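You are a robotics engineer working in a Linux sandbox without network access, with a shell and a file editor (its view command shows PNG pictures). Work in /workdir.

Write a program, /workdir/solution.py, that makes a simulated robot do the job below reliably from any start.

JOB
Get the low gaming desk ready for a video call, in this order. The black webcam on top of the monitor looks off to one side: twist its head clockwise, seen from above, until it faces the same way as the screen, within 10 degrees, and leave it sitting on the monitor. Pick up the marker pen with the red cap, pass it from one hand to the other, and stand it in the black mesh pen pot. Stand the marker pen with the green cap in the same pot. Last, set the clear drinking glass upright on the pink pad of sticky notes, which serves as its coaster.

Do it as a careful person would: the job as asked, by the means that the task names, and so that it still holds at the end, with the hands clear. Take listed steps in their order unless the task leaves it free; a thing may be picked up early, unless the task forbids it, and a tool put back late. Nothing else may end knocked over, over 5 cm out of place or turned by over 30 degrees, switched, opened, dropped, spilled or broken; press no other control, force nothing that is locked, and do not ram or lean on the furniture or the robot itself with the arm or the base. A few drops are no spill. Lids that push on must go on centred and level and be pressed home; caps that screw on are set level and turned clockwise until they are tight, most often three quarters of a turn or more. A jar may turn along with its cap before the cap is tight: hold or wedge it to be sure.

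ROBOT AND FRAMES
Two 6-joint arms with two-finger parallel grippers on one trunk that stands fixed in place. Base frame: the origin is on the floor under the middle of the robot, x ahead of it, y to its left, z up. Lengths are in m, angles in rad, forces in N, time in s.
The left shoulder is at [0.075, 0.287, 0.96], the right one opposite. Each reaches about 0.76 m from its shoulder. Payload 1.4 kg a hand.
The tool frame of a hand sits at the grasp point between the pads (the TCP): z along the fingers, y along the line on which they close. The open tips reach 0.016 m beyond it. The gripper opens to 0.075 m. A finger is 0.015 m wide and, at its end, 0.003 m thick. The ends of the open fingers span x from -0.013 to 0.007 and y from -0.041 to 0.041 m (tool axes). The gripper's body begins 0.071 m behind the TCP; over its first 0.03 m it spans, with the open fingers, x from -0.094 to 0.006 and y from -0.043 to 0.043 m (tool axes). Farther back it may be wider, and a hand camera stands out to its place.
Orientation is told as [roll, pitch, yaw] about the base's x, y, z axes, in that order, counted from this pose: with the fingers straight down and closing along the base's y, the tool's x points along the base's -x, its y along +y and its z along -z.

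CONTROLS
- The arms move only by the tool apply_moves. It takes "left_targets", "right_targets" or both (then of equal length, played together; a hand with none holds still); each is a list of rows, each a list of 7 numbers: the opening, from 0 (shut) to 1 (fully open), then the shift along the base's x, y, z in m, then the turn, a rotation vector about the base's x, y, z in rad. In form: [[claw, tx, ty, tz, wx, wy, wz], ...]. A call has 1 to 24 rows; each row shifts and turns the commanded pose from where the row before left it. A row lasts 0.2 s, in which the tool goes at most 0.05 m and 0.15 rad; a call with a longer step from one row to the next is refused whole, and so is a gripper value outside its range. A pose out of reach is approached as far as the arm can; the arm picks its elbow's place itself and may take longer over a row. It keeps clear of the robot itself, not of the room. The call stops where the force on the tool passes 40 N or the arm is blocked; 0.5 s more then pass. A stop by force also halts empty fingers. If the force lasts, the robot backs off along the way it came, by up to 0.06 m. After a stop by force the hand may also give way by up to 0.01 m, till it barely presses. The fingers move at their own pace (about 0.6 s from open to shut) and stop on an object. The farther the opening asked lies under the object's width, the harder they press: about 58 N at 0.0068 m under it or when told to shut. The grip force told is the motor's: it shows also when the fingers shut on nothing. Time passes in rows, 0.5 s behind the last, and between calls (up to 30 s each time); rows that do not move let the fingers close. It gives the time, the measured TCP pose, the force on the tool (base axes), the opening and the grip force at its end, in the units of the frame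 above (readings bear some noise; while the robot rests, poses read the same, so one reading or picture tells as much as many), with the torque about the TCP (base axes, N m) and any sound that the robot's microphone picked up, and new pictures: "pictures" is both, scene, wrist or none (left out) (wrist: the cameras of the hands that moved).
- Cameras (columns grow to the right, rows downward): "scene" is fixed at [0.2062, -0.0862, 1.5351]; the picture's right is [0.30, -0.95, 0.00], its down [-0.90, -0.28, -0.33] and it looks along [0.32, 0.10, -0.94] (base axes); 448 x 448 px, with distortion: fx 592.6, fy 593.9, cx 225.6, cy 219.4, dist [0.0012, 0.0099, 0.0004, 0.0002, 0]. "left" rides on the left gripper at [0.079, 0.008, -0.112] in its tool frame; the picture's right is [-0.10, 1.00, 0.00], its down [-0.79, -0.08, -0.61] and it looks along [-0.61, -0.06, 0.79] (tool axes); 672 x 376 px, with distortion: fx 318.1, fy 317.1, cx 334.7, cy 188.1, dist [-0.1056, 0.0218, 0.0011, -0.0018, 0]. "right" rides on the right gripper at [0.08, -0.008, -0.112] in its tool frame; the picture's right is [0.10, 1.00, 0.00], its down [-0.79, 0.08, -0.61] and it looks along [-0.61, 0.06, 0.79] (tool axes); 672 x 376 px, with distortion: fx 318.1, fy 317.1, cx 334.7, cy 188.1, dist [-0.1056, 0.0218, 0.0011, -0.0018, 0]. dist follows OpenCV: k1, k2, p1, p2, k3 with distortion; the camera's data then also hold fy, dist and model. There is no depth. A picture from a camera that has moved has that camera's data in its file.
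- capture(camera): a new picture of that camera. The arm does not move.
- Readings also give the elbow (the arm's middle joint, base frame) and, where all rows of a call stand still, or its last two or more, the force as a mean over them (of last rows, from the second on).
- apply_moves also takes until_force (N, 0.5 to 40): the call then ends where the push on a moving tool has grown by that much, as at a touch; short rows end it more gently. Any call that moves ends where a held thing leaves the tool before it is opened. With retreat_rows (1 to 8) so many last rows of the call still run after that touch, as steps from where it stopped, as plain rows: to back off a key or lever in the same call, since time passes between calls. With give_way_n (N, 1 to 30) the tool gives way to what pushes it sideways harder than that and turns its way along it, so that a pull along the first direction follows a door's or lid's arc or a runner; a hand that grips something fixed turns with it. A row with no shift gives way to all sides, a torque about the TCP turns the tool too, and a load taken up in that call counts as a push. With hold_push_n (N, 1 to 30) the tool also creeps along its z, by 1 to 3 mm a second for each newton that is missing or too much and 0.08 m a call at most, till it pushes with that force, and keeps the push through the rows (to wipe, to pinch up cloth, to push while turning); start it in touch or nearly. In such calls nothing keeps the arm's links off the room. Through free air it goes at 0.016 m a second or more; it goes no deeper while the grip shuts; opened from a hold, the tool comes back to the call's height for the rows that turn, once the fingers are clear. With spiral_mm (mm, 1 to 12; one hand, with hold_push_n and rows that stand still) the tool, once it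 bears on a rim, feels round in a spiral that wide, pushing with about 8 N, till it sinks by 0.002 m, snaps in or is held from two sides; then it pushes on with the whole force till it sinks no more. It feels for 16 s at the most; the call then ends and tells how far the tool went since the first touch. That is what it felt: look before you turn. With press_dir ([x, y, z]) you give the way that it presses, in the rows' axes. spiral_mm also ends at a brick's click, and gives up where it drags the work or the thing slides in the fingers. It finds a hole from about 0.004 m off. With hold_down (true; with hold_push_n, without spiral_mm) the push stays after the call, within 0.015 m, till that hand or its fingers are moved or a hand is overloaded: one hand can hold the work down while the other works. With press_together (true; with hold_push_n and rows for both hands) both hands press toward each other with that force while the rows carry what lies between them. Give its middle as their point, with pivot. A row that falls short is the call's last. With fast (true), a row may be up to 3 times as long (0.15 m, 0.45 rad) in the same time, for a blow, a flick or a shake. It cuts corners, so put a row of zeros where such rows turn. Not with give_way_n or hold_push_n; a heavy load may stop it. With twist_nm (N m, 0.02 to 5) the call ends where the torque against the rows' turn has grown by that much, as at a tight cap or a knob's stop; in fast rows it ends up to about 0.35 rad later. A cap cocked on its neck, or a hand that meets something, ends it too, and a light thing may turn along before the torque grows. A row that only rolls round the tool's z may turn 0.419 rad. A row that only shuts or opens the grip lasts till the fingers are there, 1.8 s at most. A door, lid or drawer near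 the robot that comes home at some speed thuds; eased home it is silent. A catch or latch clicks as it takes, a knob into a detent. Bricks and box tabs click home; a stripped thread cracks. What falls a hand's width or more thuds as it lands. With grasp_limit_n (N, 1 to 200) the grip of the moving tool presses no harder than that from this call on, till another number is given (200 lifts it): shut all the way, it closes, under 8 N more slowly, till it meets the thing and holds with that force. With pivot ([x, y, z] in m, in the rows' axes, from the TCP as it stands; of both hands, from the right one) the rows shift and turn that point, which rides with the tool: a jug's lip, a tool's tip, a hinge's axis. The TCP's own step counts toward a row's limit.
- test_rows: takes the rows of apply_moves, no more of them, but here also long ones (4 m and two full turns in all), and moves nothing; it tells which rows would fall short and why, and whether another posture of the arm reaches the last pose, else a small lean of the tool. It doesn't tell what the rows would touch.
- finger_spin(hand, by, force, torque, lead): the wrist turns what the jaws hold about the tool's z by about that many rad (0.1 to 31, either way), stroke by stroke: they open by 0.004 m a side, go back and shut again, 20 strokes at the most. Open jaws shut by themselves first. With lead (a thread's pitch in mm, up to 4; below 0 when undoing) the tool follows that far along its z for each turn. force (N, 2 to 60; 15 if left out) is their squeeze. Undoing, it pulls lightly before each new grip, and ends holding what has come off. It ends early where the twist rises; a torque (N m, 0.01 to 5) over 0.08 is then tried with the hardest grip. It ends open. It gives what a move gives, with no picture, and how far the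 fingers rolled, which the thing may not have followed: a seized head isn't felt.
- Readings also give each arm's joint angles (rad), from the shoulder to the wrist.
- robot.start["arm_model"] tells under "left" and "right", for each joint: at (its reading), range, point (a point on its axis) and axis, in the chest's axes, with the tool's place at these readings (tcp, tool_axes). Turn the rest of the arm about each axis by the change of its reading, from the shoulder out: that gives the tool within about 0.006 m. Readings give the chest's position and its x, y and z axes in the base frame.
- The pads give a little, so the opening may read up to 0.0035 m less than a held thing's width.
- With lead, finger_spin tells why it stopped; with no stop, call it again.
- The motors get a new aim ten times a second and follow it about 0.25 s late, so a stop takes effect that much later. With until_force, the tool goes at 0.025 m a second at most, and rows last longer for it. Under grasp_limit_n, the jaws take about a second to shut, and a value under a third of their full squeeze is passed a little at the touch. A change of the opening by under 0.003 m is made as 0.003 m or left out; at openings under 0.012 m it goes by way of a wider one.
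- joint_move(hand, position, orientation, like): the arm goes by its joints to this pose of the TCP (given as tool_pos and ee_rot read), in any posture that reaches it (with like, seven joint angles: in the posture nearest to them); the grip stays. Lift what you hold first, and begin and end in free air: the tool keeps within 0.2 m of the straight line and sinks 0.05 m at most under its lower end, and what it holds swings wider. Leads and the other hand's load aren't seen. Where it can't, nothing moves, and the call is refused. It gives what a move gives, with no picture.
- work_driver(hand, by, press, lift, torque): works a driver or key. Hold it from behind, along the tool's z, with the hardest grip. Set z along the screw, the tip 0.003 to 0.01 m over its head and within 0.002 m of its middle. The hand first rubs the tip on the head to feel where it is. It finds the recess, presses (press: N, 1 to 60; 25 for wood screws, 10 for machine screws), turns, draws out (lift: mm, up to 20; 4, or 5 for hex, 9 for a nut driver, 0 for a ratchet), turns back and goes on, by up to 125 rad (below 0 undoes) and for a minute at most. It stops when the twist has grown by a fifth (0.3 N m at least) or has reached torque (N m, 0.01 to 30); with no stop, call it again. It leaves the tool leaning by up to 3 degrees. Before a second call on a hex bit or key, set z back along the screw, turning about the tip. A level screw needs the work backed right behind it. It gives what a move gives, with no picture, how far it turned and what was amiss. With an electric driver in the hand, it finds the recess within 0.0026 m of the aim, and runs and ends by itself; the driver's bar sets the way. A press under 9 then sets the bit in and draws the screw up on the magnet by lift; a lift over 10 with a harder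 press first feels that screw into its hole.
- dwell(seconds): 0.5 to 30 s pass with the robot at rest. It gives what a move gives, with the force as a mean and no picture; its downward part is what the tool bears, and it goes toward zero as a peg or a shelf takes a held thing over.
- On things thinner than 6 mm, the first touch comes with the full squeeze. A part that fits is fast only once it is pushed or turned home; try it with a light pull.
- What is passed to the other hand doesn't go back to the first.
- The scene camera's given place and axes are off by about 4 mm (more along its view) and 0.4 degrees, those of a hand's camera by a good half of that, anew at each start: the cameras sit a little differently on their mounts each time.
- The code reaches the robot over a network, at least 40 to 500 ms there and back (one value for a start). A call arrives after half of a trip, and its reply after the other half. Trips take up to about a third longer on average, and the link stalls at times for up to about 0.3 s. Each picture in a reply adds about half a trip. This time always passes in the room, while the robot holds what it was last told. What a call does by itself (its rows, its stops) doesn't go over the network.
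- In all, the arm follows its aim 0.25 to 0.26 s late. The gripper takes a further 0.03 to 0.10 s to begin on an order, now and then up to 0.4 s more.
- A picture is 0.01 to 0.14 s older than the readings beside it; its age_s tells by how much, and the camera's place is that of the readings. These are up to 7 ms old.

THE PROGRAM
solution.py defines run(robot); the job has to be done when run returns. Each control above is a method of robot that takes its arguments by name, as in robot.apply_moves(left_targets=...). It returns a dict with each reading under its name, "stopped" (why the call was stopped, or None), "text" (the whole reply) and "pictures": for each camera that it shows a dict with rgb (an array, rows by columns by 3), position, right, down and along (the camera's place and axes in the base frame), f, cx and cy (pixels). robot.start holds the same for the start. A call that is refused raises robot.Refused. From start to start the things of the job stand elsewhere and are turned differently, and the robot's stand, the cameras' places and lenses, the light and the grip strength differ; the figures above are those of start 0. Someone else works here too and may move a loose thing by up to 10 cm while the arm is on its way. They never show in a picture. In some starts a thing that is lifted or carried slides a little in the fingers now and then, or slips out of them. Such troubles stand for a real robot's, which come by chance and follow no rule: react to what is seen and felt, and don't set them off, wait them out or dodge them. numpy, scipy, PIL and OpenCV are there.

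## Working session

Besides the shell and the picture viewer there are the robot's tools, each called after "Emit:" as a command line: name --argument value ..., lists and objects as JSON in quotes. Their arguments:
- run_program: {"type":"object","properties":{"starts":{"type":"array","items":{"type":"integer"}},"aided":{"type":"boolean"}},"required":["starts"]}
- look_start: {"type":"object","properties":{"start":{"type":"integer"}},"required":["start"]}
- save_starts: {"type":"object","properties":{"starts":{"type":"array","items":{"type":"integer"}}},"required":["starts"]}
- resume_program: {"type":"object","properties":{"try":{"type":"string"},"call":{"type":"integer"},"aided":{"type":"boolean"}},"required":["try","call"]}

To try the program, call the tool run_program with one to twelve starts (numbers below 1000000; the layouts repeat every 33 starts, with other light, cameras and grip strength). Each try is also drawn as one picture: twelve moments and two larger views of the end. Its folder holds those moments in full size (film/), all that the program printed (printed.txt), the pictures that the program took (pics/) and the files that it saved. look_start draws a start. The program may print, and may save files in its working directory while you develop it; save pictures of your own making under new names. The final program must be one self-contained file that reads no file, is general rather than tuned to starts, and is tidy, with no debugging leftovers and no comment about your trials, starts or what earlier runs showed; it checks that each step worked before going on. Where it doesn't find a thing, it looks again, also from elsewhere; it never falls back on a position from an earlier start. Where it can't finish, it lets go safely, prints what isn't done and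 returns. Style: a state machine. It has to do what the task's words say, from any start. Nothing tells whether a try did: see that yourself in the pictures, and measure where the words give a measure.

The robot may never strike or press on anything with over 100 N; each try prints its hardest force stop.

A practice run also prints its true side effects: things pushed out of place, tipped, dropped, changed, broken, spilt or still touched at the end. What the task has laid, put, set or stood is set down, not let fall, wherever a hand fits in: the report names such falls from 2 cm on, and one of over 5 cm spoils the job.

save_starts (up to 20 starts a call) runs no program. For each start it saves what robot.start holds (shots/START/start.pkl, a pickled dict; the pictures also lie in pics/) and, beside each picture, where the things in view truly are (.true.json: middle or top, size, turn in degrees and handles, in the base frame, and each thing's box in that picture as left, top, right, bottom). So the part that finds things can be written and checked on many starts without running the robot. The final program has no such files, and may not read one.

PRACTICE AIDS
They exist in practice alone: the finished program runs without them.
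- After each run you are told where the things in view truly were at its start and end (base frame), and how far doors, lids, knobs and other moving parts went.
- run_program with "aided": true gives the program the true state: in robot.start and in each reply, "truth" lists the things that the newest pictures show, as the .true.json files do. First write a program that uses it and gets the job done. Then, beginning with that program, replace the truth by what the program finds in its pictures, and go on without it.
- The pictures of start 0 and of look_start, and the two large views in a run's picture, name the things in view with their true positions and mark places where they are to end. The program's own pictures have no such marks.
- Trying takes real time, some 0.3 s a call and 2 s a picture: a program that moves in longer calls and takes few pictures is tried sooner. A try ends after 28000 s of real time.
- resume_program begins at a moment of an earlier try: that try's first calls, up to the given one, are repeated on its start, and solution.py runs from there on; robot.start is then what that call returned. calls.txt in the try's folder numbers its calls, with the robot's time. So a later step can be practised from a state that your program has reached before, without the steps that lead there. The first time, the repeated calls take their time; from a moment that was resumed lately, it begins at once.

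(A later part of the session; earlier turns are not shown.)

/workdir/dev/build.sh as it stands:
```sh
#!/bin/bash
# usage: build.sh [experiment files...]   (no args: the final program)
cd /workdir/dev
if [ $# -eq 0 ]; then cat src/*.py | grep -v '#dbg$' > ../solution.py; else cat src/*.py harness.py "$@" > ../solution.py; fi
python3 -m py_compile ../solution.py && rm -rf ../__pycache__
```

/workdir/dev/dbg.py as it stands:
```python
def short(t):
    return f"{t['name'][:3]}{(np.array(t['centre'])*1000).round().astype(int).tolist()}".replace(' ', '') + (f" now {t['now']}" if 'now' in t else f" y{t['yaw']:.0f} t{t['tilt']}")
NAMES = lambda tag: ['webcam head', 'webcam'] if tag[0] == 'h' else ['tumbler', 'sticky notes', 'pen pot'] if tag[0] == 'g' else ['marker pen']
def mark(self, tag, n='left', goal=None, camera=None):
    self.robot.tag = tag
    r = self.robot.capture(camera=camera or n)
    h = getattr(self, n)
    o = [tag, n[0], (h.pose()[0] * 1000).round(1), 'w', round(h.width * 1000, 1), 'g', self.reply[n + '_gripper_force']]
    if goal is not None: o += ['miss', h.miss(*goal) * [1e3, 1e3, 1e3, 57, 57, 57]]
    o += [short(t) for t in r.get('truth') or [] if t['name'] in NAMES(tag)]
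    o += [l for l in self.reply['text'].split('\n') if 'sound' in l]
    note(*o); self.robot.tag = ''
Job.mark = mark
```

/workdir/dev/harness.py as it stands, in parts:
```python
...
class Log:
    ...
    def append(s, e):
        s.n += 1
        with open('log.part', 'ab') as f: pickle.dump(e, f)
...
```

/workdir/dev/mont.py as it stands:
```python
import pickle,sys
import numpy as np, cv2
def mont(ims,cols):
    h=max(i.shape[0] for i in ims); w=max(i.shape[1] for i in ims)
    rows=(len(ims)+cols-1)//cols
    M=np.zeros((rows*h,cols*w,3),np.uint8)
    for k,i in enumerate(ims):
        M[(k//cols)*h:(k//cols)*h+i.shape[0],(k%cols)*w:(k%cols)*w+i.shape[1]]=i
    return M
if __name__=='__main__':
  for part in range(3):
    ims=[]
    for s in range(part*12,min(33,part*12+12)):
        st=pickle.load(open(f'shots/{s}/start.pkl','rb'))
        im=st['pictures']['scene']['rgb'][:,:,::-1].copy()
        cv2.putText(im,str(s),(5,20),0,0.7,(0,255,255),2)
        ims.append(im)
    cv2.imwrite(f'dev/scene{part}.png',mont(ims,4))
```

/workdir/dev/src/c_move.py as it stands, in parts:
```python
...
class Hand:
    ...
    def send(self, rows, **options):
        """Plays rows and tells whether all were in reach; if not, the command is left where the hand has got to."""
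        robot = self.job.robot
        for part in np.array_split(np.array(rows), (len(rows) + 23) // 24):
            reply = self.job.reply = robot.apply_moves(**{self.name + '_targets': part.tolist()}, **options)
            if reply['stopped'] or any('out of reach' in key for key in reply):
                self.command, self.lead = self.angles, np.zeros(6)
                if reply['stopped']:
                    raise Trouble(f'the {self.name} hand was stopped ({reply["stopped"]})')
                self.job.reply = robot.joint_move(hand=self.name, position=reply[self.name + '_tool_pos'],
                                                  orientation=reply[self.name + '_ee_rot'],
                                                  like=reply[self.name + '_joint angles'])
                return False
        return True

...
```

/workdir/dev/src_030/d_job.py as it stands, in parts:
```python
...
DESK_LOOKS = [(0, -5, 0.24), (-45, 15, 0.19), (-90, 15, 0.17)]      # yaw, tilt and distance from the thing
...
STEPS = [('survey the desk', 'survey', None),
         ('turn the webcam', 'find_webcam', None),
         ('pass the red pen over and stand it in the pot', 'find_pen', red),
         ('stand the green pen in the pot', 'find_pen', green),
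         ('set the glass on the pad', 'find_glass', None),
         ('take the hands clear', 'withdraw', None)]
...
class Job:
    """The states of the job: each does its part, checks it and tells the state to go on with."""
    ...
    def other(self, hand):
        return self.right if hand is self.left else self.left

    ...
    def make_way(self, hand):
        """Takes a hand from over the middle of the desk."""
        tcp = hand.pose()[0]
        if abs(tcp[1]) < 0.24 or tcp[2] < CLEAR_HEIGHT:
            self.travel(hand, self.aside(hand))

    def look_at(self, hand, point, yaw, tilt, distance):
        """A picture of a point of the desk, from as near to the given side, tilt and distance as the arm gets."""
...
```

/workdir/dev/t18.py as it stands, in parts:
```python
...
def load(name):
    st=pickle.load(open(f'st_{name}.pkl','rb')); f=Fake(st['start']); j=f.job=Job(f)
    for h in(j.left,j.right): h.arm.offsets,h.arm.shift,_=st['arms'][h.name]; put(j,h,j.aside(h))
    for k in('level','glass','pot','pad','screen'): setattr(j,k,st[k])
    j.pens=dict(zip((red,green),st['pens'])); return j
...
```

View /workdir/runs/035_start70033/film.png

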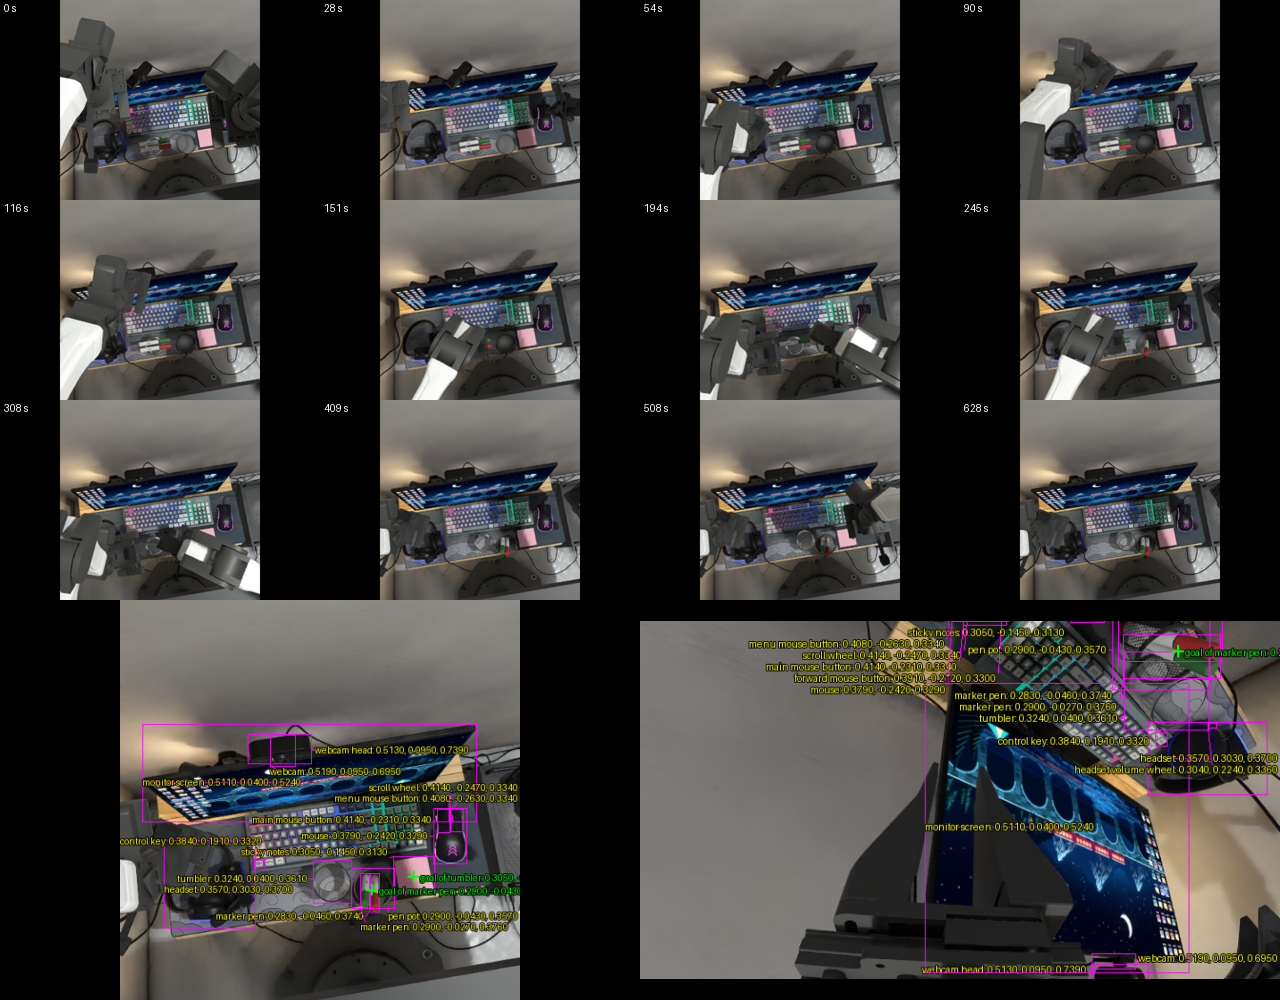

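```bash
cd /workdir; cat runs/035_start70033/calls.txt | grep -v test_rows | awk '$1>185' | tr '\n' ';' | sed 's/apply_moves/mv/g; s/capture/CAP/g'; echo; ls runs/035_start70033/pics | grep png | tr '\n' ' '; cat dev/w.py
```

```text
264 364.6 s mv;265 366.6 s mv;266 366.6 s CAP;267 369.2 s mv;268 370.6 s mv;269 371.9 s mv;270 373.3 s mv;271 374.7 s mv;272 376.1 s mv;273 377.4 s mv;274 379.0 s mv;275 380.2 s mv;276 382.2 s mv;277 384.0 s mv;278 385.2 s mv;279 386.3 s mv;280 387.5 s mv;281 388.9 s mv;282 390.2 s mv;283 391.6 s mv;284 393.0 s mv;285 394.2 s mv;286 395.6 s mv;287 398.3 s mv;289 400.9 s mv;290 400.9 s CAP;292 405.0 s mv;293 405.0 s CAP;294 409.4 s mv;296 411.9 s mv;297 411.9 s CAP;299 416.0 s mv;300 416.1 s CAP;301 419.6 s mv;379 436.1 s mv;380 438.0 s mv;381 438.1 s CAP;382 440.5 s mv;383 441.9 s mv;384 443.2 s mv;385 444.6 s mv;386 446.0 s mv;387 447.4 s mv;388 448.8 s mv;389 450.3 s mv;390 451.6 s mv;391 453.6 s mv;392 456.1 s mv;393 457.5 s mv;394 461.1 s mv;396 463.9 s mv;397 464.0 s CAP;399 468.1 s mv;400 468.2 s CAP;401 472.6 s mv;403 475.1 s mv;404 475.1 s CAP;406 479.1 s mv;407 479.2 s CAP;408 482.8 s mv;414 486.9 s mv;415 488.9 s mv;416 489.0 s CAP;417 494.1 s mv;419 497.1 s mv;420 497.2 s CAP;422 501.4 s mv;423 501.5 s CAP;424 505.9 s mv;426 508.4 s mv;427 508.4 s CAP;429 512.5 s mv;430 512.6 s CAP;431 516.2 s mv;437 520.3 s mv;438 522.3 s mv;439 522.3 s CAP;440 527.5 s mv;442 530.4 s mv;443 530.5 s CAP;445 534.5 s mv;446 534.6 s CAP;447 539.0 s mv;449 541.4 s mv;450 541.5 s CAP;452 545.7 s mv;453 545.8 s CAP;454 549.4 s mv;460 553.5 s mv;461 555.5 s mv;462 555.5 s CAP;463 560.8 s mv;465 563.6 s mv;466 563.7 s CAP;468 567.8 s mv;469 567.8 s CAP;470 572.3 s mv;472 574.8 s mv;473 574.8 s CAP;475 579.0 s mv;476 579.1 s CAP;477 582.7 s mv;483 586.8 s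 mv;484 589.0 s mv;485 589.1 s CAP;486 594.3 s mv;488 597.2 s mv;489 597.2 s CAP;491 601.4 s mv;492 601.4 s CAP;493 606.1 s mv;495 608.5 s mv;496 608.6 s CAP;498 612.8 s mv;499 612.8 s CAP;500 616.5 s mv;506 620.6 s mv;507 622.8 s mv;508 622.8 s CAP;509 628.2 s mv;
000_left.png 000_right.png 000_scene.png 003_right.png 006_right.png 008_right.png 011_right.png 013_right.png 016_right.png 018_right.png 021_right.png 025_left.png 028_left.png 030_left.png 033_left.png 035_left.png 038_left.png 040_left.png 043_left.png 048_left.png 050_left.png 053_left.png 055_left.png 069_left.png 071_left.png 075_left.png 078_left.png 082_left.png 085_left.png 098_left.png 100_right.png 102_right.png 112_left.png 116_left.png 117_right.png 131_left.png 134_right.png 139_left.png 142_left.png 146_left.png 148_left.png 162_left.png 164_right.png 166_right.png 177_left.png 182_left.png 183_right.png 196_left.png 199_right.png 204_left.png 207_left.png 211_right.png 214_right.png 302_left.png 327_left.png 330_left.png 335_right.png 338_right.png 420_right.png 437_left.png 440_left.png 444_right.png 447_right.png 457_right.png 461_left.png 464_left.png 469_right.png 472_right.png 481_right.png 485_left.png 488_left.png 493_right.png 496_right.png 505_right.png 509_left.png 513_left.png 517_right.png 520_right.png 529_right.png 533_left.png 537_left.png 541_right.png 544_right.png 553_right.png import sys,cv2,numpy as np,pickle,glob,fnmatch
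sys.path.insert(0,'/workdir/dev')
from mont import mont
def pics(pattern,tags):
    for d in sorted(sum([glob.glob('/workdir/runs/'+p) for p in pattern.split(',')],[])):
        log=pickle.load(open(d+'/log.pkl','rb'))
        for i,(tag,name,kw,r) in enumerate(log):
            if any(fnmatch.fnmatch(tag,t) or t==str(i) for t in tags):
                for c,p in (r.get('pictures') or {}).items():
                    yield d.split('/')[-1],f'{i} {tag}',c,p
if __name__=='__main__':
    out,cols,sc,g,pattern,tags=sys.argv[1],int(sys.argv[2]),float(sys.argv[3]),float(sys.argv[4]),sys.argv[5],sys.argv[6].split(',')
    crop=[int(v) for v in sys.argv[7].split(',')] if len(sys.argv)>7 else None
    ims=[]
    for d,tag,c,p in pics(pattern,tags):
        im=p['rgb'][:,:,::-1]
        if crop: im=im[crop[1]:crop[3],crop[0]:crop[2]]
        im=(255*(im/255.)**g).astype(np.uint8)
        im=cv2.resize(im,None,fx=sc,fy=sc,interpolation=cv2.INTER_CUBIC if sc>1 else cv2.INTER_AREA)
        cv2.putText(im,d[9:]+': '+tag,(5,15),0,0.45,(0,255,255),1); ims.append(im)
    cv2.imwrite(out,mont(ims,cols))
```

```bash
cd /workdir; python3 - <<'EOF'
import cv2,sys,numpy as np
sys.path.insert(0,'dev')
from mont import mont
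d='runs/035_start70033/pics/'
ims=[]
for n in ['420_right','437_left','440_left','457_right','444_right','447_right']:
    im=cv2.imread(d+n+'.png'); im=(255*(im/255.)**0.7).astype(np.uint8)
    cv2.putText(im,n,(5,15),0,0.45,(0,255,255),1); ims.append(im)
cv2.imwrite('dev/a.png',mont(ims,2))
EOF
```

```text
(no output)
```

View /workdir/dev/a.png

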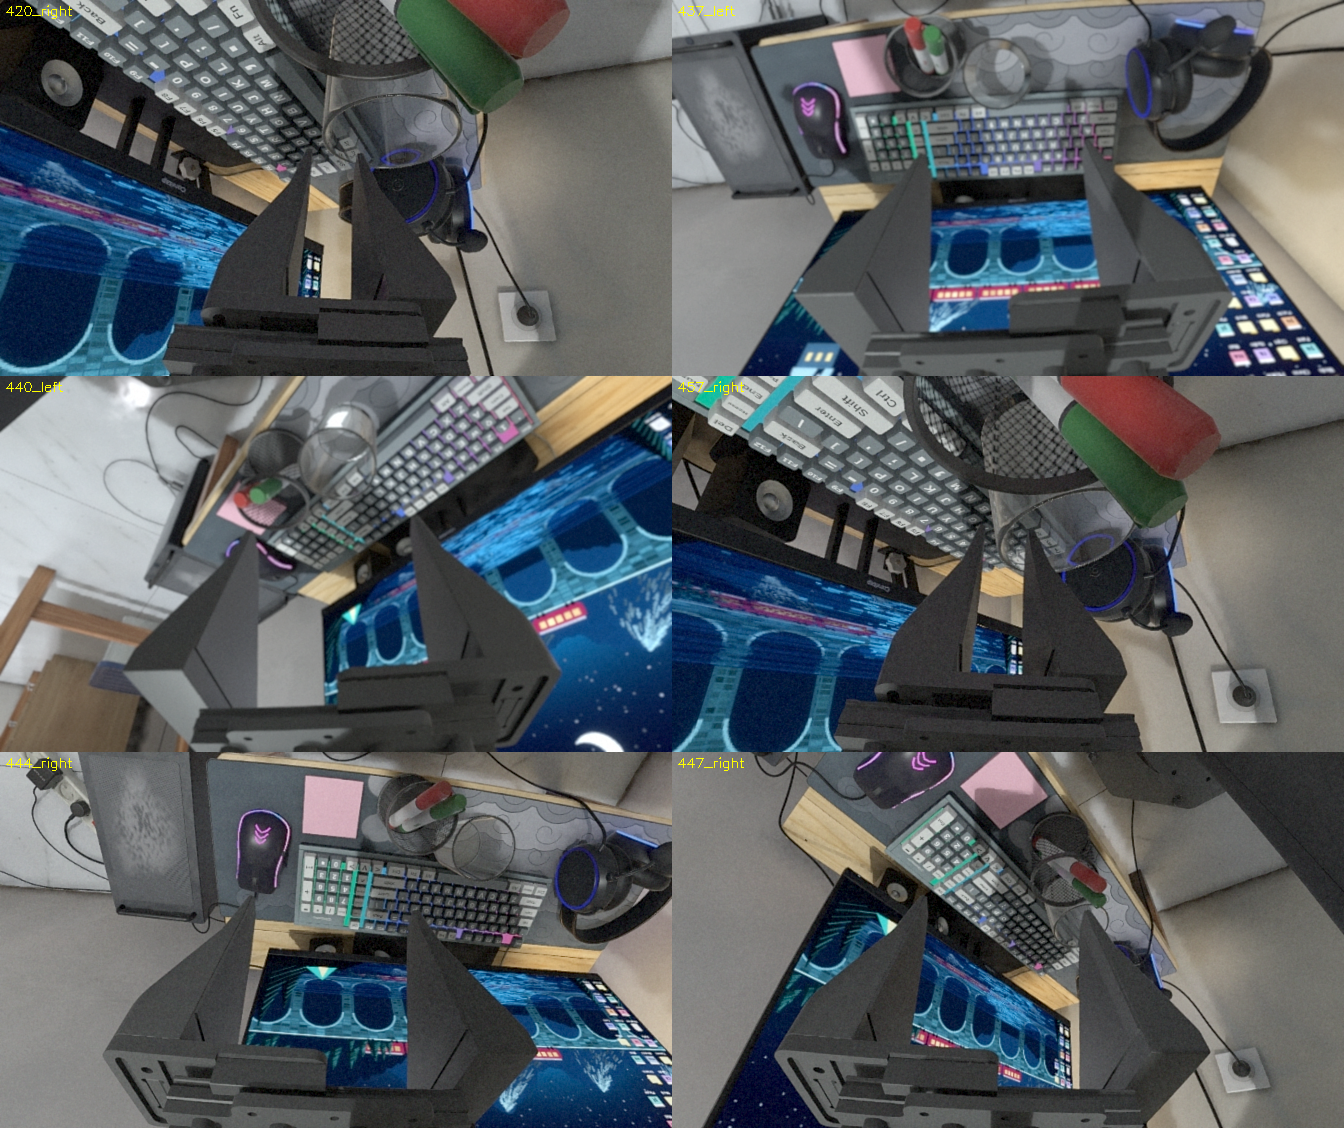

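```bash
cd /workdir/dev; grep -l "resume\|arm_model" *.py; cat rp.py; ls -d ../runs/*start40 ../runs/*start413 ../runs/*start3 ../runs/*start11 ../runs/*start30; grep -n "TROUBLE" ../runs/0[12]*/notes.txt | grep -i "left the tool\|not in the" | cut -c1-200
```

```text
ba.py
kin.py
lag.py
solution_025.py
solution_029.py
solution_032.py
t15.py
"""replays a logged run with that run's own program; HOOK(job, index, name) is called after each call"""
import sys,pickle,numpy as np
def rerun(d,hook,upto=10**9):
    L=pickle.load(open(f'/workdir/runs/{d}/log.pkl','rb'))
    src=open(f'/workdir/runs/{d}/solution.py').read().split('# ================================================================ development harness')[0]
    G={'note':lambda *a:None}; exec(compile(src,'sol','exec'),G); G['Job'].mark=lambda *a,**k:None
    G['LOG']=type('L',(),{'n':0}); G['MISSES']=[]
    class Done(Exception): pass
    class R:
        class Refused(Exception): pass
        def __init__(s): s.i=0; s.start=L[0][3]
        def __getattr__(s,name):
            def call(**kw):
                hook(G,J[0],s.i)
                s.i+=1
                while L[s.i][0]: s.i+=1
                if s.i>upto: raise Done
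                assert L[s.i][1]==name,(s.i,L[s.i][1],name); return L[s.i][3]
            return call
    J=[]; init=G['Job'].__init__
    def init2(self,robot): J.append(self); init(self,robot)
    G['Job'].__init__=init2
    try: G['run'](R())
    except Done: pass
    return G,J[0]
../runs/015_start3
../runs/016_start3
../runs/017_start11
../runs/017_start3
../runs/018_start3
../runs/020_start30
../runs/022_start40
../runs/023_start40
../runs/028_start413
../runs/015_start3/notes.txt:63:TROUBLE the right hand was stopped (stopped in row 22 (right hand): the held thing left the tool; the commanded pose is now the measured one)
../runs/017_start11/notes.txt:63:TROUBLE the right hand was stopped (stopped in row 5 (right hand): the held thing left the tool; the commanded pose is now the measured one)
../runs/017_start3/notes.txt:63:TROUBLE the right hand was stopped (stopped in row 8 (right hand): the held thing left the tool; the commanded pose is now the measured one)
../runs/020_start24/notes.txt:61:TROUBLE the glass is not in the right hand
../runs/020_start24/notes.txt:75:TROUBLE the glass is not in the right hand
../runs/020_start24/notes.txt:89:TROUBLE the glass is not in the right hand
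../runs/020_start24/notes.txt:131:TROUBLE the glass is not in the right hand
../runs/020_start24/notes.txt:145:TROUBLE the glass is not in the right hand
../runs/020_start30/notes.txt:63:TROUBLE the right hand was stopped (stopped in row 5 (right hand): the held thing left the tool; the commanded pose is now the measured one)
../runs/023_start40/notes.txt:79:TROUBLE the right hand was stopped (stopped in row 6 (right hand): the held thing left the tool; the commanded pose is now the measured one)
../runs/026_start201/notes.txt:19:TROUBLE the pen is not in the left hand
../runs/026_start202/notes.txt:39:TROUBLE the pen is not in the left hand
../runs/026_start203/notes.txt:23:TROUBLE the pen is not in the right hand
../runs/026_start210/notes.txt:42:TROUBLE the pen is not in the right hand
../runs/028_start413/notes.txt:78:TROUBLE the right hand was stopped (stopped in row 6 (right hand): the held thing left the tool; the commanded pose is now the measured one)
```

```bash
cd /workdir; cat > solution.py <<'EOF'
def run(robot):
    s = robot.start
    print(list(s))
    print([t for t in robot.capture(camera='scene')['truth'] if t['name'] in ('tumbler', 'keyboard')])
EOF
```

```text
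(no output)
```

Emit:
resume_program --try "035_start70033" --call 394 --aided true

```text
start 70033: the program ran to its end; ended at 461 s after 1 calls; force stops 0; side effects: none; picture: runs/036_start70033/film.png
truly, at the start (base frame, m): webcam head middle [0.513, 0.096, 0.739], turned to 40.0 degrees (shut -60.0, open 60.0); marker pen middle [0.293, 0.09, 0.409], turned -90.0 degrees; pen pot middle [0.29, -0.043, 0.357], turned -99.0 degrees; marker pen middle [0.317, 0.09, 0.409], turned -90.0 degrees; tumbler middle [0.305, 0.09, 0.354], turned -90.0 degrees; sticky notes middle [0.305, -0.145, 0.313], turned -90.0 degrees; webcam middle [0.519, 0.096, 0.695], turned -90.0 degrees
truly, at the end (base frame, m): webcam head middle [0.513, 0.095, 0.739], turned to -1.0 degrees (shut -60.0, open 60.0); marker pen middle [0.283, -0.046, 0.374], turned 160.0 degrees; pen pot middle [0.29, -0.043, 0.357], turned -99.0 degrees; marker pen middle [0.29, -0.027, 0.376], turned 159.0 degrees; tumbler middle [0.324, 0.04, 0.361], turned -92.0 degrees; sticky notes middle [0.305, -0.145, 0.313], turned -90.0 degrees; webcam middle [0.519, 0.095, 0.695], turned -90.0 degrees; headset middle [0.357, 0.303, 0.37], turned -90.0 degrees; monitor screen middle [0.511, 0.04, 0.524], turned to -0.2 degrees (shut -4.0, open 15.0); menu mouse button middle [0.408, -0.263, 0.334], slid to -0.0 (shut 0.0, open 0.001); scroll wheel middle [0.414, -0.247, 0.334], turned to -0.0 degrees (shut 0.0, open 360.0); headset volume wheel middle [0.304, 0.224, 0.336], turned to 120.0 degrees (shut 0.0, open 240.0); main mouse button middle [0.414, -0.231, 0.334], slid to -0.0 (shut 0.0, open 0.001); control key middle [0.384, 0.191, 0.332], slid to -0.0 (shut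 0.0, open 0.004); forward mouse button middle [0.391, -0.212, 0.33], slid to -0.0 (shut 0.0, open 0.001); mouse middle [0.379, -0.242, 0.329], turned -99.0 degrees
truly, parts that move: webcam head turns from -60 (shut) to 60 (open) degrees: 40 at the start, -1 to 40 on the way, -1 at the end; monitor screen turns from -4 (shut) to 15 (open) degrees: -0 at the start, -0.2 to -0 on the way, -0.2 at the end; keypad enter key slides from 0 (shut) to 4 (open) mm: -0 at the start, -0 to -0 on the way, -0 at the end; decimal key slides from 0 (shut) to 4 (open) mm: -0 at the start, -0 to -0 on the way, -0 at the end; keypad three key slides from 0 (shut) to 4 (open) mm: -0 at the start, -0 to -0 on the way, -0 at the end; keypad zero key slides from 0 (shut) to 4 (open) mm: -0 at the start, -0 to -0 on the way, -0 at the end; keypad six key slides from 0 (shut) to 4 (open) mm: -0 at the start, -0 to -0 on the way, -0 at the end; plus key slides from 0 (shut) to 4 (open) mm: -0 at the start, -0 to -0 on the way, -0 at the end
['stopped', 'text', 'clock', 'left_tool_pos', 'left_ee_rot', 'left_wrist_force', 'left_wrist_torque', 'left_width', 'left_gripper_force', 'left_joint angles', 'left_elbow', 'right_tool_pos', 'right_ee_rot', 'right_wrist_force', 'right_wrist_torque', 'right_width', 'right_gripper_force', 'right_joint angles', 'right_elbow', "right joints allow a turn about the tool's z of", 'chest position', 'chest axes', 'truth', 'pictures', 'arm_model']
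[{'name': 'tumbler', 'centre': [0.324, 0.04, 0.361], 'size': [0.08, 0.078, 0.092], 'yaw': -92.0, 'tilt': 13, 'foot_top_z': [0.307, 0.415]}]
```

```bash
cd /workdir/runs; for r in 015_start3 016_start3 017_start3 018_start3 017_start11 020_start30 022_start40 023_start40 028_start413; do echo "== $r"; grep -E "^(plan|gat|ggrip|gup|ghover|TROUBLE|trouble l)" $r/notes.txt | cut -c1-230 | head -9; done
```

```text
== 015_start3
plan right [ 0. 25.  0.] [ 336.3 -185.3  409.9] [ 0. 25.  0.]
gat r [336.3   3.8 392. ] w 16.2 g 0.1 miss [ 0.3  0.3  0.9  0.1 -0.2  0.2] pen[355,-88,357] y0 t0 tum[355,40,354] y-90 t0 sti[349,-187,313] y102 t0
ggrip r [336.3   3.5 391.8] w 5.1 g 31.5 miss [ 0.3  0.6  1.   0.2 -0.1 -0.2] pen[355,-88,357] y0 t0 tum[354,40,355] y-88 t2 sti[349,-187,313] y102 t0
gup r [340.5   7.7 414.8] w 5.1 g 31.6 miss [-3.8 -3.6 -1.9 -0.2  0.4 -0.1] pen[355,-88,357] y0 t0 tum[356,42,377] y-88 t2 sti[349,-187,313] y102 t0
TROUBLE the right hand was stopped (stopped in row 22 (right hand): the held thing left the tool; the commanded pose is now the measured one)
trouble l [351.9 290.5 662.1] w 74.9 g 0.0 mar[347,-91,374] y155 t59 mar[355,-73,376] y153 t62
trouble l [351.9 290.5 662.1] w 74.9 g 0.0 mar[347,-91,374] y155 t59 mar[355,-73,376] y153 t62
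TROUBLE the glass was not found
trouble l [335.3 160.4 565. ] w 74.9 g 0.0 mar[347,-91,374] y155 t59 mar[354,-73,376] y153 t62
== 016_start3
== 017_start3
plan right [ 0. 30.  0.] [ 336.4 -185.5  409.8] [ 0. 30.  0.]
gat r [336.8   3.7 392.7] w 15.7 g 0.1 miss [ 0.5  0.9  0.1 -0.1 -0.2 -0.1] pen[355,-88,357] y0 t0 tum[355,40,354] y-90 t0 sti[349,-187,313] y102 t0
ggrip r [338.    5.6 393.5] w 5.3 g 30.9 miss [-0.8 -1.  -0.7 -0.1 -0.2 -0.3] pen[355,-88,357] y0 t0 tum[353,40,355] y-86 t0 sti[349,-187,313] y102 t0
gup r [337.2   3.  411.9] w 5.3 g 31.7 miss [ 0.1  1.6  0.9 -0.1  0.2 -0.1] pen[355,-88,357] y0 t0 tum[352,37,373] y-87 t0 sti[349,-187,313] y102 t0
TROUBLE the right hand was stopped (stopped in row 8 (right hand): the held thing left the tool; the commanded pose is now the measured one)
trouble l [351.6 291.3 660.9] w 74.9 g 0.0 mar[348,-94,374] y174 t68 mar[346,-75,377] y175 t64
trouble l [351.6 291.3 660.9] w 74.9 g 0.0 mar[348,-94,374] y174 t68 mar[346,-75,377] y175 t64
plan right [45. 15.  0.] [ 336.8 -185.2  409.8] [ 0. 15.  0.]
gat r [370.4 -38.3 393.1] w 16.2 g 0.0 miss [-0.3  0.1 -0.3  0.1 -0.1 -0.2] pen[355,-89,358] y0 t1 tum[359,-10,354] y-82 t0 sti[349,-187,313] y102 t0
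== 018_start3
== 017_start11
plan right [ 0. 30.  0.] [ 338.  -201.9  408.8] [ 0. 30.  0.]
gat r [337.6  -4.4 391.8] w 16.0 g 0.1 miss [-1.  -0.1 -0.1  0.   0.1  0.1] pen[352,-100,357] y-90 t0 tum[355,40,354] y-90 t0 sti[355,-195,313] y-90 t0
ggrip r [338.8  -3.7 392.1] w 5.1 g 30.9 miss [-2.1 -0.8 -0.3 -0.2  0.3 -0.3] pen[352,-100,357] y-90 t0 tum[354,40,355] y-87 t0 sti[355,-195,313] y-90 t0
gup r [336.8  -5.9 412.4] w 5.1 g 30.6 miss [-0.1  1.3 -0.6 -0.3  0.2 -0. ] pen[352,-100,357] y-90 t0 tum[350,36,373] y-88 t0 sti[355,-195,313] y-90 t0
TROUBLE the right hand was stopped (stopped in row 5 (right hand): the held thing left the tool; the commanded pose is now the measured one)
trouble l [351.5 291.  660.3] w 74.7 g 0.0 mar[344,-92,374] y-163 t60 mar[347,-116,377] y-176 t65
trouble l [351.5 291.  660.3] w 74.7 g 0.0 mar[344,-92,374] y-163 t60 mar[347,-116,377] y-176 t65
plan right [-30.  30.   0.] [ 337.8 -201.5  408.8] [ 0. 30.  0.]
gat r [313.2 -32.7 391.5] w 16.0 g 0.2 miss [ 1.   1.6  0.3  0.1 -0.   0.2] pen[352,-100,357] y-90 t0 tum[350,5,354] y-86 t0 sti[355,-195,313] y-90 t0
== 020_start30
plan right [ 0. 20.  0.] [ 293.6 -206.3  410. ] [ 0. 20.  0.]
gat r [299.5  -8.6 392.7] w 16.2 g 0.1 miss [0.4 0.9 0.2 0.  0.1 0.2] pen[302,-100,357] y-90 t0 tum[305,40,354] y-90 t0 sti[305,-195,313] y-90 t0
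ggrip r [300.2  -8.7 392.4] w 5.1 g 31.3 miss [-0.3  1.1  0.6  0.1  0.  -0.1] pen[302,-100,357] y-90 t0 tum[304,40,355] y-89 t0 sti[305,-195,313] y-90 t0
gup r [299.6  -8.2 412.2] w 5.1 g 30.7 miss [ 0.3  0.5  0.7 -0.5  0.1  0.1] pen[302,-100,357] y-90 t0 tum[301,38,373] y-89 t1 sti[305,-195,313] y-90 t0
TROUBLE the right hand was stopped (stopped in row 5 (right hand): the held thing left the tool; the commanded pose is now the measured one)
trouble l [352.6 288.6 661.7] w 75.1 g 0.1 mar[297,-100,374] y161 t59 mar[300,-79,378] y164 t68
trouble l [352.6 288.6 661.7] w 75.1 g 0.1 mar[297,-100,374] y161 t59 mar[300,-79,378] y164 t68
plan right [45. 20.  0.] [ 293.3 -206.2  410. ] [ 0. 20.  0.]
gat r [326.  -41.2 392.8] w 16.2 g 0.1 miss [ 0.1  0.5  0.1 -0.2 -0.1 -0.1] pen[302,-100,357] y-90 t0 tum[305,1,354] y-88 t0 sti[305,-195,313] y-90 t0
== 022_start40
plan left [ 0. 25.  7.] [263.6  53.7 404.2] 0.0
gat l [272.8 132.2 397.6] w 15.9 g 0.0 miss [-0.4  0.2 -0.4 -0.  -0.1  0. ] pen[290,-43,357] y-99 t0 tum[305,90,354] y-90 t0 sti[305,-145,313] y-90 t0
ggrip l [274.7 130.8 397.5] w 4.8 g 51.0 miss [-2.3  1.6 -0.3  0.2  0.1  0.1] pen[290,-43,357] y-99 t0 tum[304,91,355] y-93 t1 sti[305,-145,313] y-90 t0
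gup l [272.6 132.6 417.1] w 4.8 g 50.6 miss [-0.2 -0.2  0.1  0.3  0.3  0.1] pen[290,-43,357] y-99 t0 tum[302,93,374] y-93 t1 sti[305,-145,313] y-90 t0
ghover l [262.1  88.6 417.5] w 4.8 g 51.0 miss [-2.5  2.6 -0.3  0.6  0.3 -0.1] pen[290,-43,357] y-99 t0 tum[290,50,374] y-93 t1 sti[305,-145,313] y-90 t0
TROUBLE the glass cannot be brought to the pad
trouble l [350.4 290.9 660.6] w 75.0 g 0.1 mar[283,-45,374] y158 t60 mar[287,-24,378] y162 t67
trouble l [350.4 290.9 660.6] w 75.0 g 0.1 mar[283,-45,374] y158 t60 mar[287,-24,378] y162 t67
TROUBLE the glass cannot be brought to the pad
== 023_start40
plan left [ 0. 25.  7.] [291.3  53.9 404.3] 0.0
gat l [271.4 132.6 397.5] w 15.9 g 0.1 miss [ 0.7  0.2 -0.2  0.1  0.1 -0. ] pen[290,-43,357] y-99 t0 tum[305,90,354] y-90 t0 sti[305,-145,313] y-90 t0
ggrip l [272.8 132.5 397.2] w 4.8 g 51.3 miss [-0.7  0.3  0.1 -0.   0.2 -0. ] pen[290,-43,357] y-99 t0 tum[302,91,355] y-94 t1 sti[305,-145,313] y-90 t0
gup l [274.9 130.2 418.5] w 4.8 g 51.3 miss [-2.8  2.7 -1.2  0.6  0.4 -0. ] pen[290,-43,357] y-99 t0 tum[302,89,375] y-94 t1 sti[305,-145,313] y-90 t0
ghover l [288.9  89.8 418. ] w 4.8 g 51.2 miss [-1.7  1.6 -0.7  0.4  0.3 -0.1] pen[290,-43,357] y-99 t0 tum[316,51,375] y-94 t1 sti[305,-145,313] y-90 t0
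plan right [60. 30.  7.] [ 276.9 -142.4  414.3] 22.5
gat r [321.5  28.5 397.3] w 15.9 g 0.1 miss [-0.7 -0.1  0.  -0.2  0.2 -0.1] pen[290,-43,357] y-99 t0 tum[319,47,354] y-82 t0 sti[305,-145,313] y-90 t0
ggrip r [320.9  28.9 397.2] w 4.8 g 51.1 miss [-0.1 -0.5  0.1 -0.2  0.2  0. ] pen[290,-43,357] y-99 t0 tum[317,46,355] y-78 t0 sti[305,-145,313] y-90 t0
gup r [324.3  32.4 418.6] w 4.8 g 50.6 miss [-3.5 -3.9 -1.3 -0.7  0.5  0.1] pen[290,-43,357] y-99 t0 tum[318,50,375] y-78 t1 sti[305,-145,313] y-90 t0
== 028_start413
plan left [-7.5 30.   7. ] [285.6  -5.  402. ] -30.0
gat l [284.1  78.9 395. ] w 19.9 g 0.1 miss [ 1.   0.5 -0.  -0.3 -0.3  0.1] pen[302,-100,357] y-90 t0 tum[305,40,354] y-90 t0 sti[305,-195,313] y-90 t0
ggrip l [284.4  78.8 395. ] w 5.1 g 33.9 miss [ 0.7  0.6 -0.  -0.2 -0.4  0.1] pen[302,-100,357] y-90 t0 tum[300,40,355] y-99 t0 sti[305,-195,313] y-90 t0
gup l [287.1  75.6 416.5] w 5.1 g 33.6 miss [-2.   3.8 -1.5  0.6  0.2 -0.1] pen[302,-100,357] y-90 t0 tum[301,37,376] y-99 t1 sti[305,-195,313] y-90 t0
ghover l [300.8  25.1 415.2] w 4.9 g 32.9 miss [-0.7  3.  -0.2  0.5  0.4  0.2] pen[302,-100,357] y-90 t0 tum[302,-9,372] y-123 t0 sti[305,-195,313] y-90 t0
plan right [60. 30.  7.] [ 285.5 -193.   412. ] 15.0
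gat r [309.7 -27.6 394.5] w 20.0 g 0.0 miss [-0.4 -0.3  0.5 -0.1  0.   0. ] pen[302,-100,357] y-90 t0 tum[300,-3,354] y-123 t0 sti[305,-195,313] y-90 t0
ggrip r [308.2 -27.5 394. ] w 4.9 g 34.1 miss [ 1.1 -0.4  1.   0.2 -0.4  0.3] pen[302,-100,357] y-90 t0 tum[294,-8,355] y-111 t1 sti[305,-195,313] y-90 t0
gup r [311.3 -25.9 416.4] w 4.9 g 33.8 miss [-2.  -2.  -1.4 -0.2  0.1  0.1] pen[302,-100,357] y-90 t0 tum[296,-7,376] y-110 t0 sti[305,-195,313] y-90 t0
```

```bash
cd /workdir/dev; cp -r src src_032; grep -n "self.glass\b" src/d_job.py | cut -c1-170; grep -n "left the tool" -B3 ../runs/023_start40/notes.txt | cut -c1-160; sed -n 76,90p ../runs/023_start40/notes.txt | cut -c1-200; python3 - <<'EOF'
import pickle
L=pickle.load(open('/workdir/runs/023_start40/log.pkl','rb'))
for i,e in enumerate(L):
    if e[3].get('stopped'): print(i,e[1],e[3]['stopped'],e[3]['clock'])
EOF
grep -c . ../runs/023_start40/calls.txt
```

```text
143:        return find_vessel(rate_pot, views, self.area, self.level + POT_HEIGHT, apart=self.glass)
175:        self.glass = find_vessel(rate_glass, views, self.area, self.level + GLASS_HEIGHT, apart=self.pot)[0]
177:        note('survey', self.screen * 1000, self.pad[:3] * 1000, round(pad_rating, 2), self.pot * 1000, round(pot_rating, 2), self.glass * 1000, *[p[:3] * 1000 for p i
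363:        things = np.r_[vessel_balls(self.pot), vessel_balls(self.glass), pen_balls(self.other_pen())]
371:                + 0.04 * min(norm(top - self.pad[:2]), norm(top - self.glass[:2]))
427:        hand = self.left if self.glass[1] > MIDDLE_Y else self.right
428:        self.glass = self.seek('glass', hand, self.glass,
432:        if norm(self.glass - self.place_on_pad()) < 0.009:
474:        y = max(self.pot[1] + 0.092, self.glass[1] - 0.15)
485:        on_pad, farther = self.place_on_pad(), self.glass + [0.002, 0.002, 0]
486:        plan = self.plan_carry(self.right, farther, on_pad) or self.plan_carry(self.left, self.glass, on_pad)
487:        if not plan and self.glass[1] > self.pot[1] + 0.105:
488:            plan = self.plan_carry(self.left, self.glass, self.halfway_place())
490:            or self.plan_carry(self.right, self.glass, on_pad, PINCH_DEPTHS)
500:        pose = self.glass_grip(hand, self.glass, *self.taking)
505:        glass, rating = find_vessel(rate_glass, [view], around(self.glass, 0.012), self.glass[2])
508:        if rating < (0.18 if norm(glass - self.glass) < 0.006 else 0.3):
510:        self.glass = glass
511:        pose = self.glass_grip(hand, self.glass, *self.taking)
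520:        hand.load_at = (self.glass - GLASS_HEIGHT / 2 * UP - pose[0]) @ pose[1]
529:        (top, _), *way, pose = self.carry_poses(hand, self.glass, self.taking, self.goal, self.setting)[1:]
535:        self.glass = self.goal
592:            self.pot = self.glass + 0.01 * UP
76-ggrip r [320.9  28.9 397.2] w 4.8 g 51.1 miss [-0.1 -0.5  0.1 -0.2  0.2  0. ] pen[290,-43,357] y-99 t0 tum[317,46,355] y-78 t0 sti[305,-145,313] y-90 t0
77-gup r [324.3  32.4 418.6] w 4.8 g 50.6 miss [-3.5 -3.9 -1.3 -0.7  0.5  0.1] pen[290,-43,357] y-99 t0 tum[318,50,375] y-78 t1 sti[305,-145,313] y-90 t0
78-== set_glass call 341
79:TROUBLE the right hand was stopped (stopped in row 6 (right hand): the held thing left the tool; the commanded pose is now the measured one)
ggrip r [320.9  28.9 397.2] w 4.8 g 51.1 miss [-0.1 -0.5  0.1 -0.2  0.2  0. ] pen[290,-43,357] y-99 t0 tum[317,46,355] y-78 t0 sti[305,-145,313] y-90 t0
gup r [324.3  32.4 418.6] w 4.8 g 50.6 miss [-3.5 -3.9 -1.3 -0.7  0.5  0.1] pen[290,-43,357] y-99 t0 tum[318,50,375] y-78 t1 sti[305,-145,313] y-90 t0
== set_glass call 341
TROUBLE the right hand was stopped (stopped in row 6 (right hand): the held thing left the tool; the commanded pose is now the measured one)
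trouble l [351.5 291.3 660.6] w 74.7 g 0.0 mar[283,-47,374] y165 t59 mar[286,-27,376] y165 t64
trouble r [333.7  43.3 485.7] w 0.0 g 29.0 mar[283,-47,374] y165 t59 mar[286,-27,376] y165 t64
trouble l [351.5 291.3 660.6] w 74.7 g 0.0 mar[283,-47,374] y165 t59 mar[286,-27,376] y165 t64
== recover call 345
== find_glass call 347
seek glass [287.1  36.6 404.3] [] 0.43
seek pad [ 277.  -142.2  322.3] [-0.5] 0.88
gfound r [ 225.  -193.3  609.7] w 75.0 g 0.0 pen[290,-43,357] y-99 t0 tum[332,31,365] y-74 t36 sti[305,-145,313] y-90 t0
== pick_glass call 361
plan right [52.5 30.   7. ] [ 277.  -142.2  414.3] 22.5
near [297.8  32.8 404.3] 0.11
341 apply_moves stopped in row 6 (right hand): the held thing left the tool; the commanded pose is now the measured one 441.6
481
```

```bash
cd /workdir/dev; cat > x9.py <<'EOF'
# resumed after a slip: survey again, find the potted pens, then collect pictures of the glass
STEPS[1:4] = [('red', 'check_pen', red), ('green', 'check_pen', green)]
def collect(self):
    self.robot.tag = 'truth'
    t = [t for t in self.robot.capture(camera='scene')['truth'] if t['name'] == 'tumbler']
    self.robot.tag = ''
    print(t)
    views = []
    for hand in (self.left, self.right):
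        self.make_way(self.other(hand))
        for look in DESK_LOOKS:
            views.append(self.look_at(hand, np.array([0.305, 0.045, 0]), *look))
    keys = 'rgb place axes tcp tool width lens distortion'.split()
    pickle.dump(dict(views=[{k: getattr(v, k) for k in keys} for v in views], area=self.area, level=self.level, pot=self.pot, pad=self.pad, truth=t), open('glass.pkl', 'wb'))
Job.find_glass = collect
EOF
./build.sh dbg.py x9.py
```

```text
(no output)
```

Emit:
resume_program --try "035_start70033" --call 394 --aided true

```text
start 70033: the program ran to its end; ended at 584 s after 70 calls; force stops 0; side effects: none; picture: runs/037_start70033/film.png
truly, at the start (base frame, m): webcam head middle [0.513, 0.096, 0.739], turned to 40.0 degrees (shut -60.0, open 60.0); marker pen middle [0.293, 0.09, 0.409], turned -90.0 degrees; pen pot middle [0.29, -0.043, 0.357], turned -99.0 degrees; marker pen middle [0.317, 0.09, 0.409], turned -90.0 degrees; tumbler middle [0.305, 0.09, 0.354], turned -90.0 degrees; sticky notes middle [0.305, -0.145, 0.313], turned -90.0 degrees; webcam middle [0.519, 0.096, 0.695], turned -90.0 degrees
truly, at the end (base frame, m): webcam head middle [0.513, 0.095, 0.739], turned to -1.2 degrees (shut -60.0, open 60.0); marker pen middle [0.283, -0.046, 0.374], turned 160.0 degrees; pen pot middle [0.29, -0.043, 0.357], turned -99.0 degrees; marker pen middle [0.29, -0.027, 0.376], turned 159.0 degrees; tumbler middle [0.324, 0.04, 0.361], turned -92.0 degrees; sticky notes middle [0.305, -0.145, 0.313], turned -90.0 degrees; monitor screen middle [0.511, 0.04, 0.524], turned to -0.2 degrees (shut -4.0, open 15.0); function key middle [0.38, -0.018, 0.332], slid to -0.0 (shut 0.0, open 0.004);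 second control key middle [0.379, -0.044, 0.332], slid to -0.0 (shut 0.0, open 0.004); second alt key middle [0.38, 0.005, 0.332], slid to -0.0 (shut 0.0, open 0.004); webcam middle [0.519, 0.095, 0.695], turned -90.0 degrees; back arrow key middle [0.379, -0.071, 0.332], slid to -0.0 (shut 0.0, open 0.004); slash key middle [0.398, -0.016, 0.333], slid to -0.0 (shut 0.0, open 0.004); second shift key middle [0.398, -0.051, 0.333], slid to -0.0 (shut 0.0, open 0.004); full stop key middle [0.399, 0.003, 0.333], slid to -0.0 (shut 0.0, open 0.004); down arrow key middle [0.378, -0.09, 0.332], slid to -0.0 (shut 0.0, open 0.004)
truly, parts that move: webcam head turns from -60 (shut) to 60 (open) degrees: 40 at the start, -1.2 to 40 on the way, -1.2 at the end; monitor screen turns from -4 (shut) to 15 (open) degrees: -0.2 at the start, -0.2 to -0.2 on the way, -0.2 at the end; menu mouse button slides from 0 (shut) to 1 (open) mm: -0 at the start, -0 to -0 on the way, -0 at the end; scroll wheel turns from 0 (shut) to 360 (open) degrees: -0 at the start, -0 to -0 on the way, -0 at the end; headset volume wheel turns from 0 (shut) to 240 (open) degrees: 120 at the start, 120 to 120 on the way, 120 at the end; main mouse button slides from 0 (shut) to 1 (open) mm: -0 at the start, -0 to -0 on the way, -0 at the end; control key slides from 0 (shut) to 4 (open) mm: -0 at the start, -0 to -0 on the way, -0 at the end; keypad enter key slides from 0 (shut) to 4 (open) mm: -0 at the start, -0 to -0 on the way, -0 at the end
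[{'name': 'tumbler', 'centre': [0.324, 0.04, 0.361], 'size': [0.08, 0.078, 0.092], 'yaw': -92.0, 'tilt': 13, 'foot_top_z': [0.307, 0.415]}]
```

Emit:
resume_program --try "023_start40" --call 347 --aided true

```text
start 40: the program ran to its end; ended at 569 s after 70 calls; force stops 0; side effects: none; picture: runs/038_start40/film.png
truly, at the start (base frame, m): webcam head middle [0.513, 0.096, 0.739], turned to 40.0 degrees (shut -60.0, open 60.0); marker pen middle [0.293, 0.09, 0.409], turned -90.0 degrees; pen pot middle [0.29, -0.043, 0.357], turned -99.0 degrees; marker pen middle [0.317, 0.09, 0.409], turned -90.0 degrees; tumbler middle [0.305, 0.09, 0.354], turned -90.0 degrees; sticky notes middle [0.305, -0.145, 0.313], turned -90.0 degrees; webcam middle [0.519, 0.096, 0.695], turned -90.0 degrees
truly, at the end (base frame, m): webcam head middle [0.513, 0.093, 0.739], turned to -1.1 degrees (shut -60.0, open 60.0); marker pen middle [0.283, -0.047, 0.374], turned 165.0 degrees; pen pot middle [0.29, -0.043, 0.357], turned -99.0 degrees; marker pen middle [0.286, -0.027, 0.376], turned 165.0 degrees; tumbler middle [0.332, 0.031, 0.365], turned -74.0 degrees; sticky notes middle [0.305, -0.145, 0.313], turned -90.0 degrees; monitor screen middle [0.511, 0.039, 0.524], turned to -0.2 degrees (shut -4.0, open 15.0); function key middle [0.38, -0.018, 0.332], slid to -0.0 (shut 0.0, open 0.004); second control key middle [0.379, -0.044, 0.332], slid to -0.0 (shut 0.0, open 0.004); second alt key middle [0.38, 0.005, 0.332], slid to -0.0 (shut 0.0, open 0.004); slash key middle [0.398, -0.016, 0.333], slid to -0.0 (shut 0.0, open 0.004); back arrow key middle [0.379, -0.071, 0.332], slid to -0.0 (shut 0.0, open 0.004); second shift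 key middle [0.398, -0.051, 0.333], slid to -0.0 (shut 0.0, open 0.004); full stop key middle [0.399, 0.003, 0.333], slid to -0.0 (shut 0.0, open 0.004); webcam middle [0.519, 0.094, 0.695], turned -91.0 degrees; comma key middle [0.399, 0.021, 0.333], slid to -0.0 (shut 0.0, open 0.004)
truly, parts that move: webcam head turns from -60 (shut) to 60 (open) degrees: 40 at the start, -1.1 to 40 on the way, -1.1 at the end; monitor screen turns from -4 (shut) to 15 (open) degrees: -0 at the start, -0.2 to -0 on the way, -0.2 at the end; keypad enter key slides from 0 (shut) to 4 (open) mm: -0 at the start, -0 to -0 on the way, -0 at the end; decimal key slides from 0 (shut) to 4 (open) mm: -0 at the start, -0 to -0 on the way, -0 at the end; keypad three key slides from 0 (shut) to 4 (open) mm: -0 at the start, -0 to -0 on the way, -0 at the end; keypad zero key slides from 0 (shut) to 4 (open) mm: -0 at the start, -0 to -0 on the way, -0 at the end; keypad six key slides from 0 (shut) to 4 (open) mm: -0 at the start, -0 to -0 on the way, -0 at the end; keypad two key slides from 0 (shut) to 4 (open) mm: -0 at the start, -0 to -0 on the way, -0 at the end
[{'name': 'tumbler', 'centre': [0.332, 0.031, 0.365], 'size': [0.08, 0.078, 0.092], 'yaw': -74.0, 'tilt': 36, 'foot_top_z': [0.297, 0.434]}]
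```

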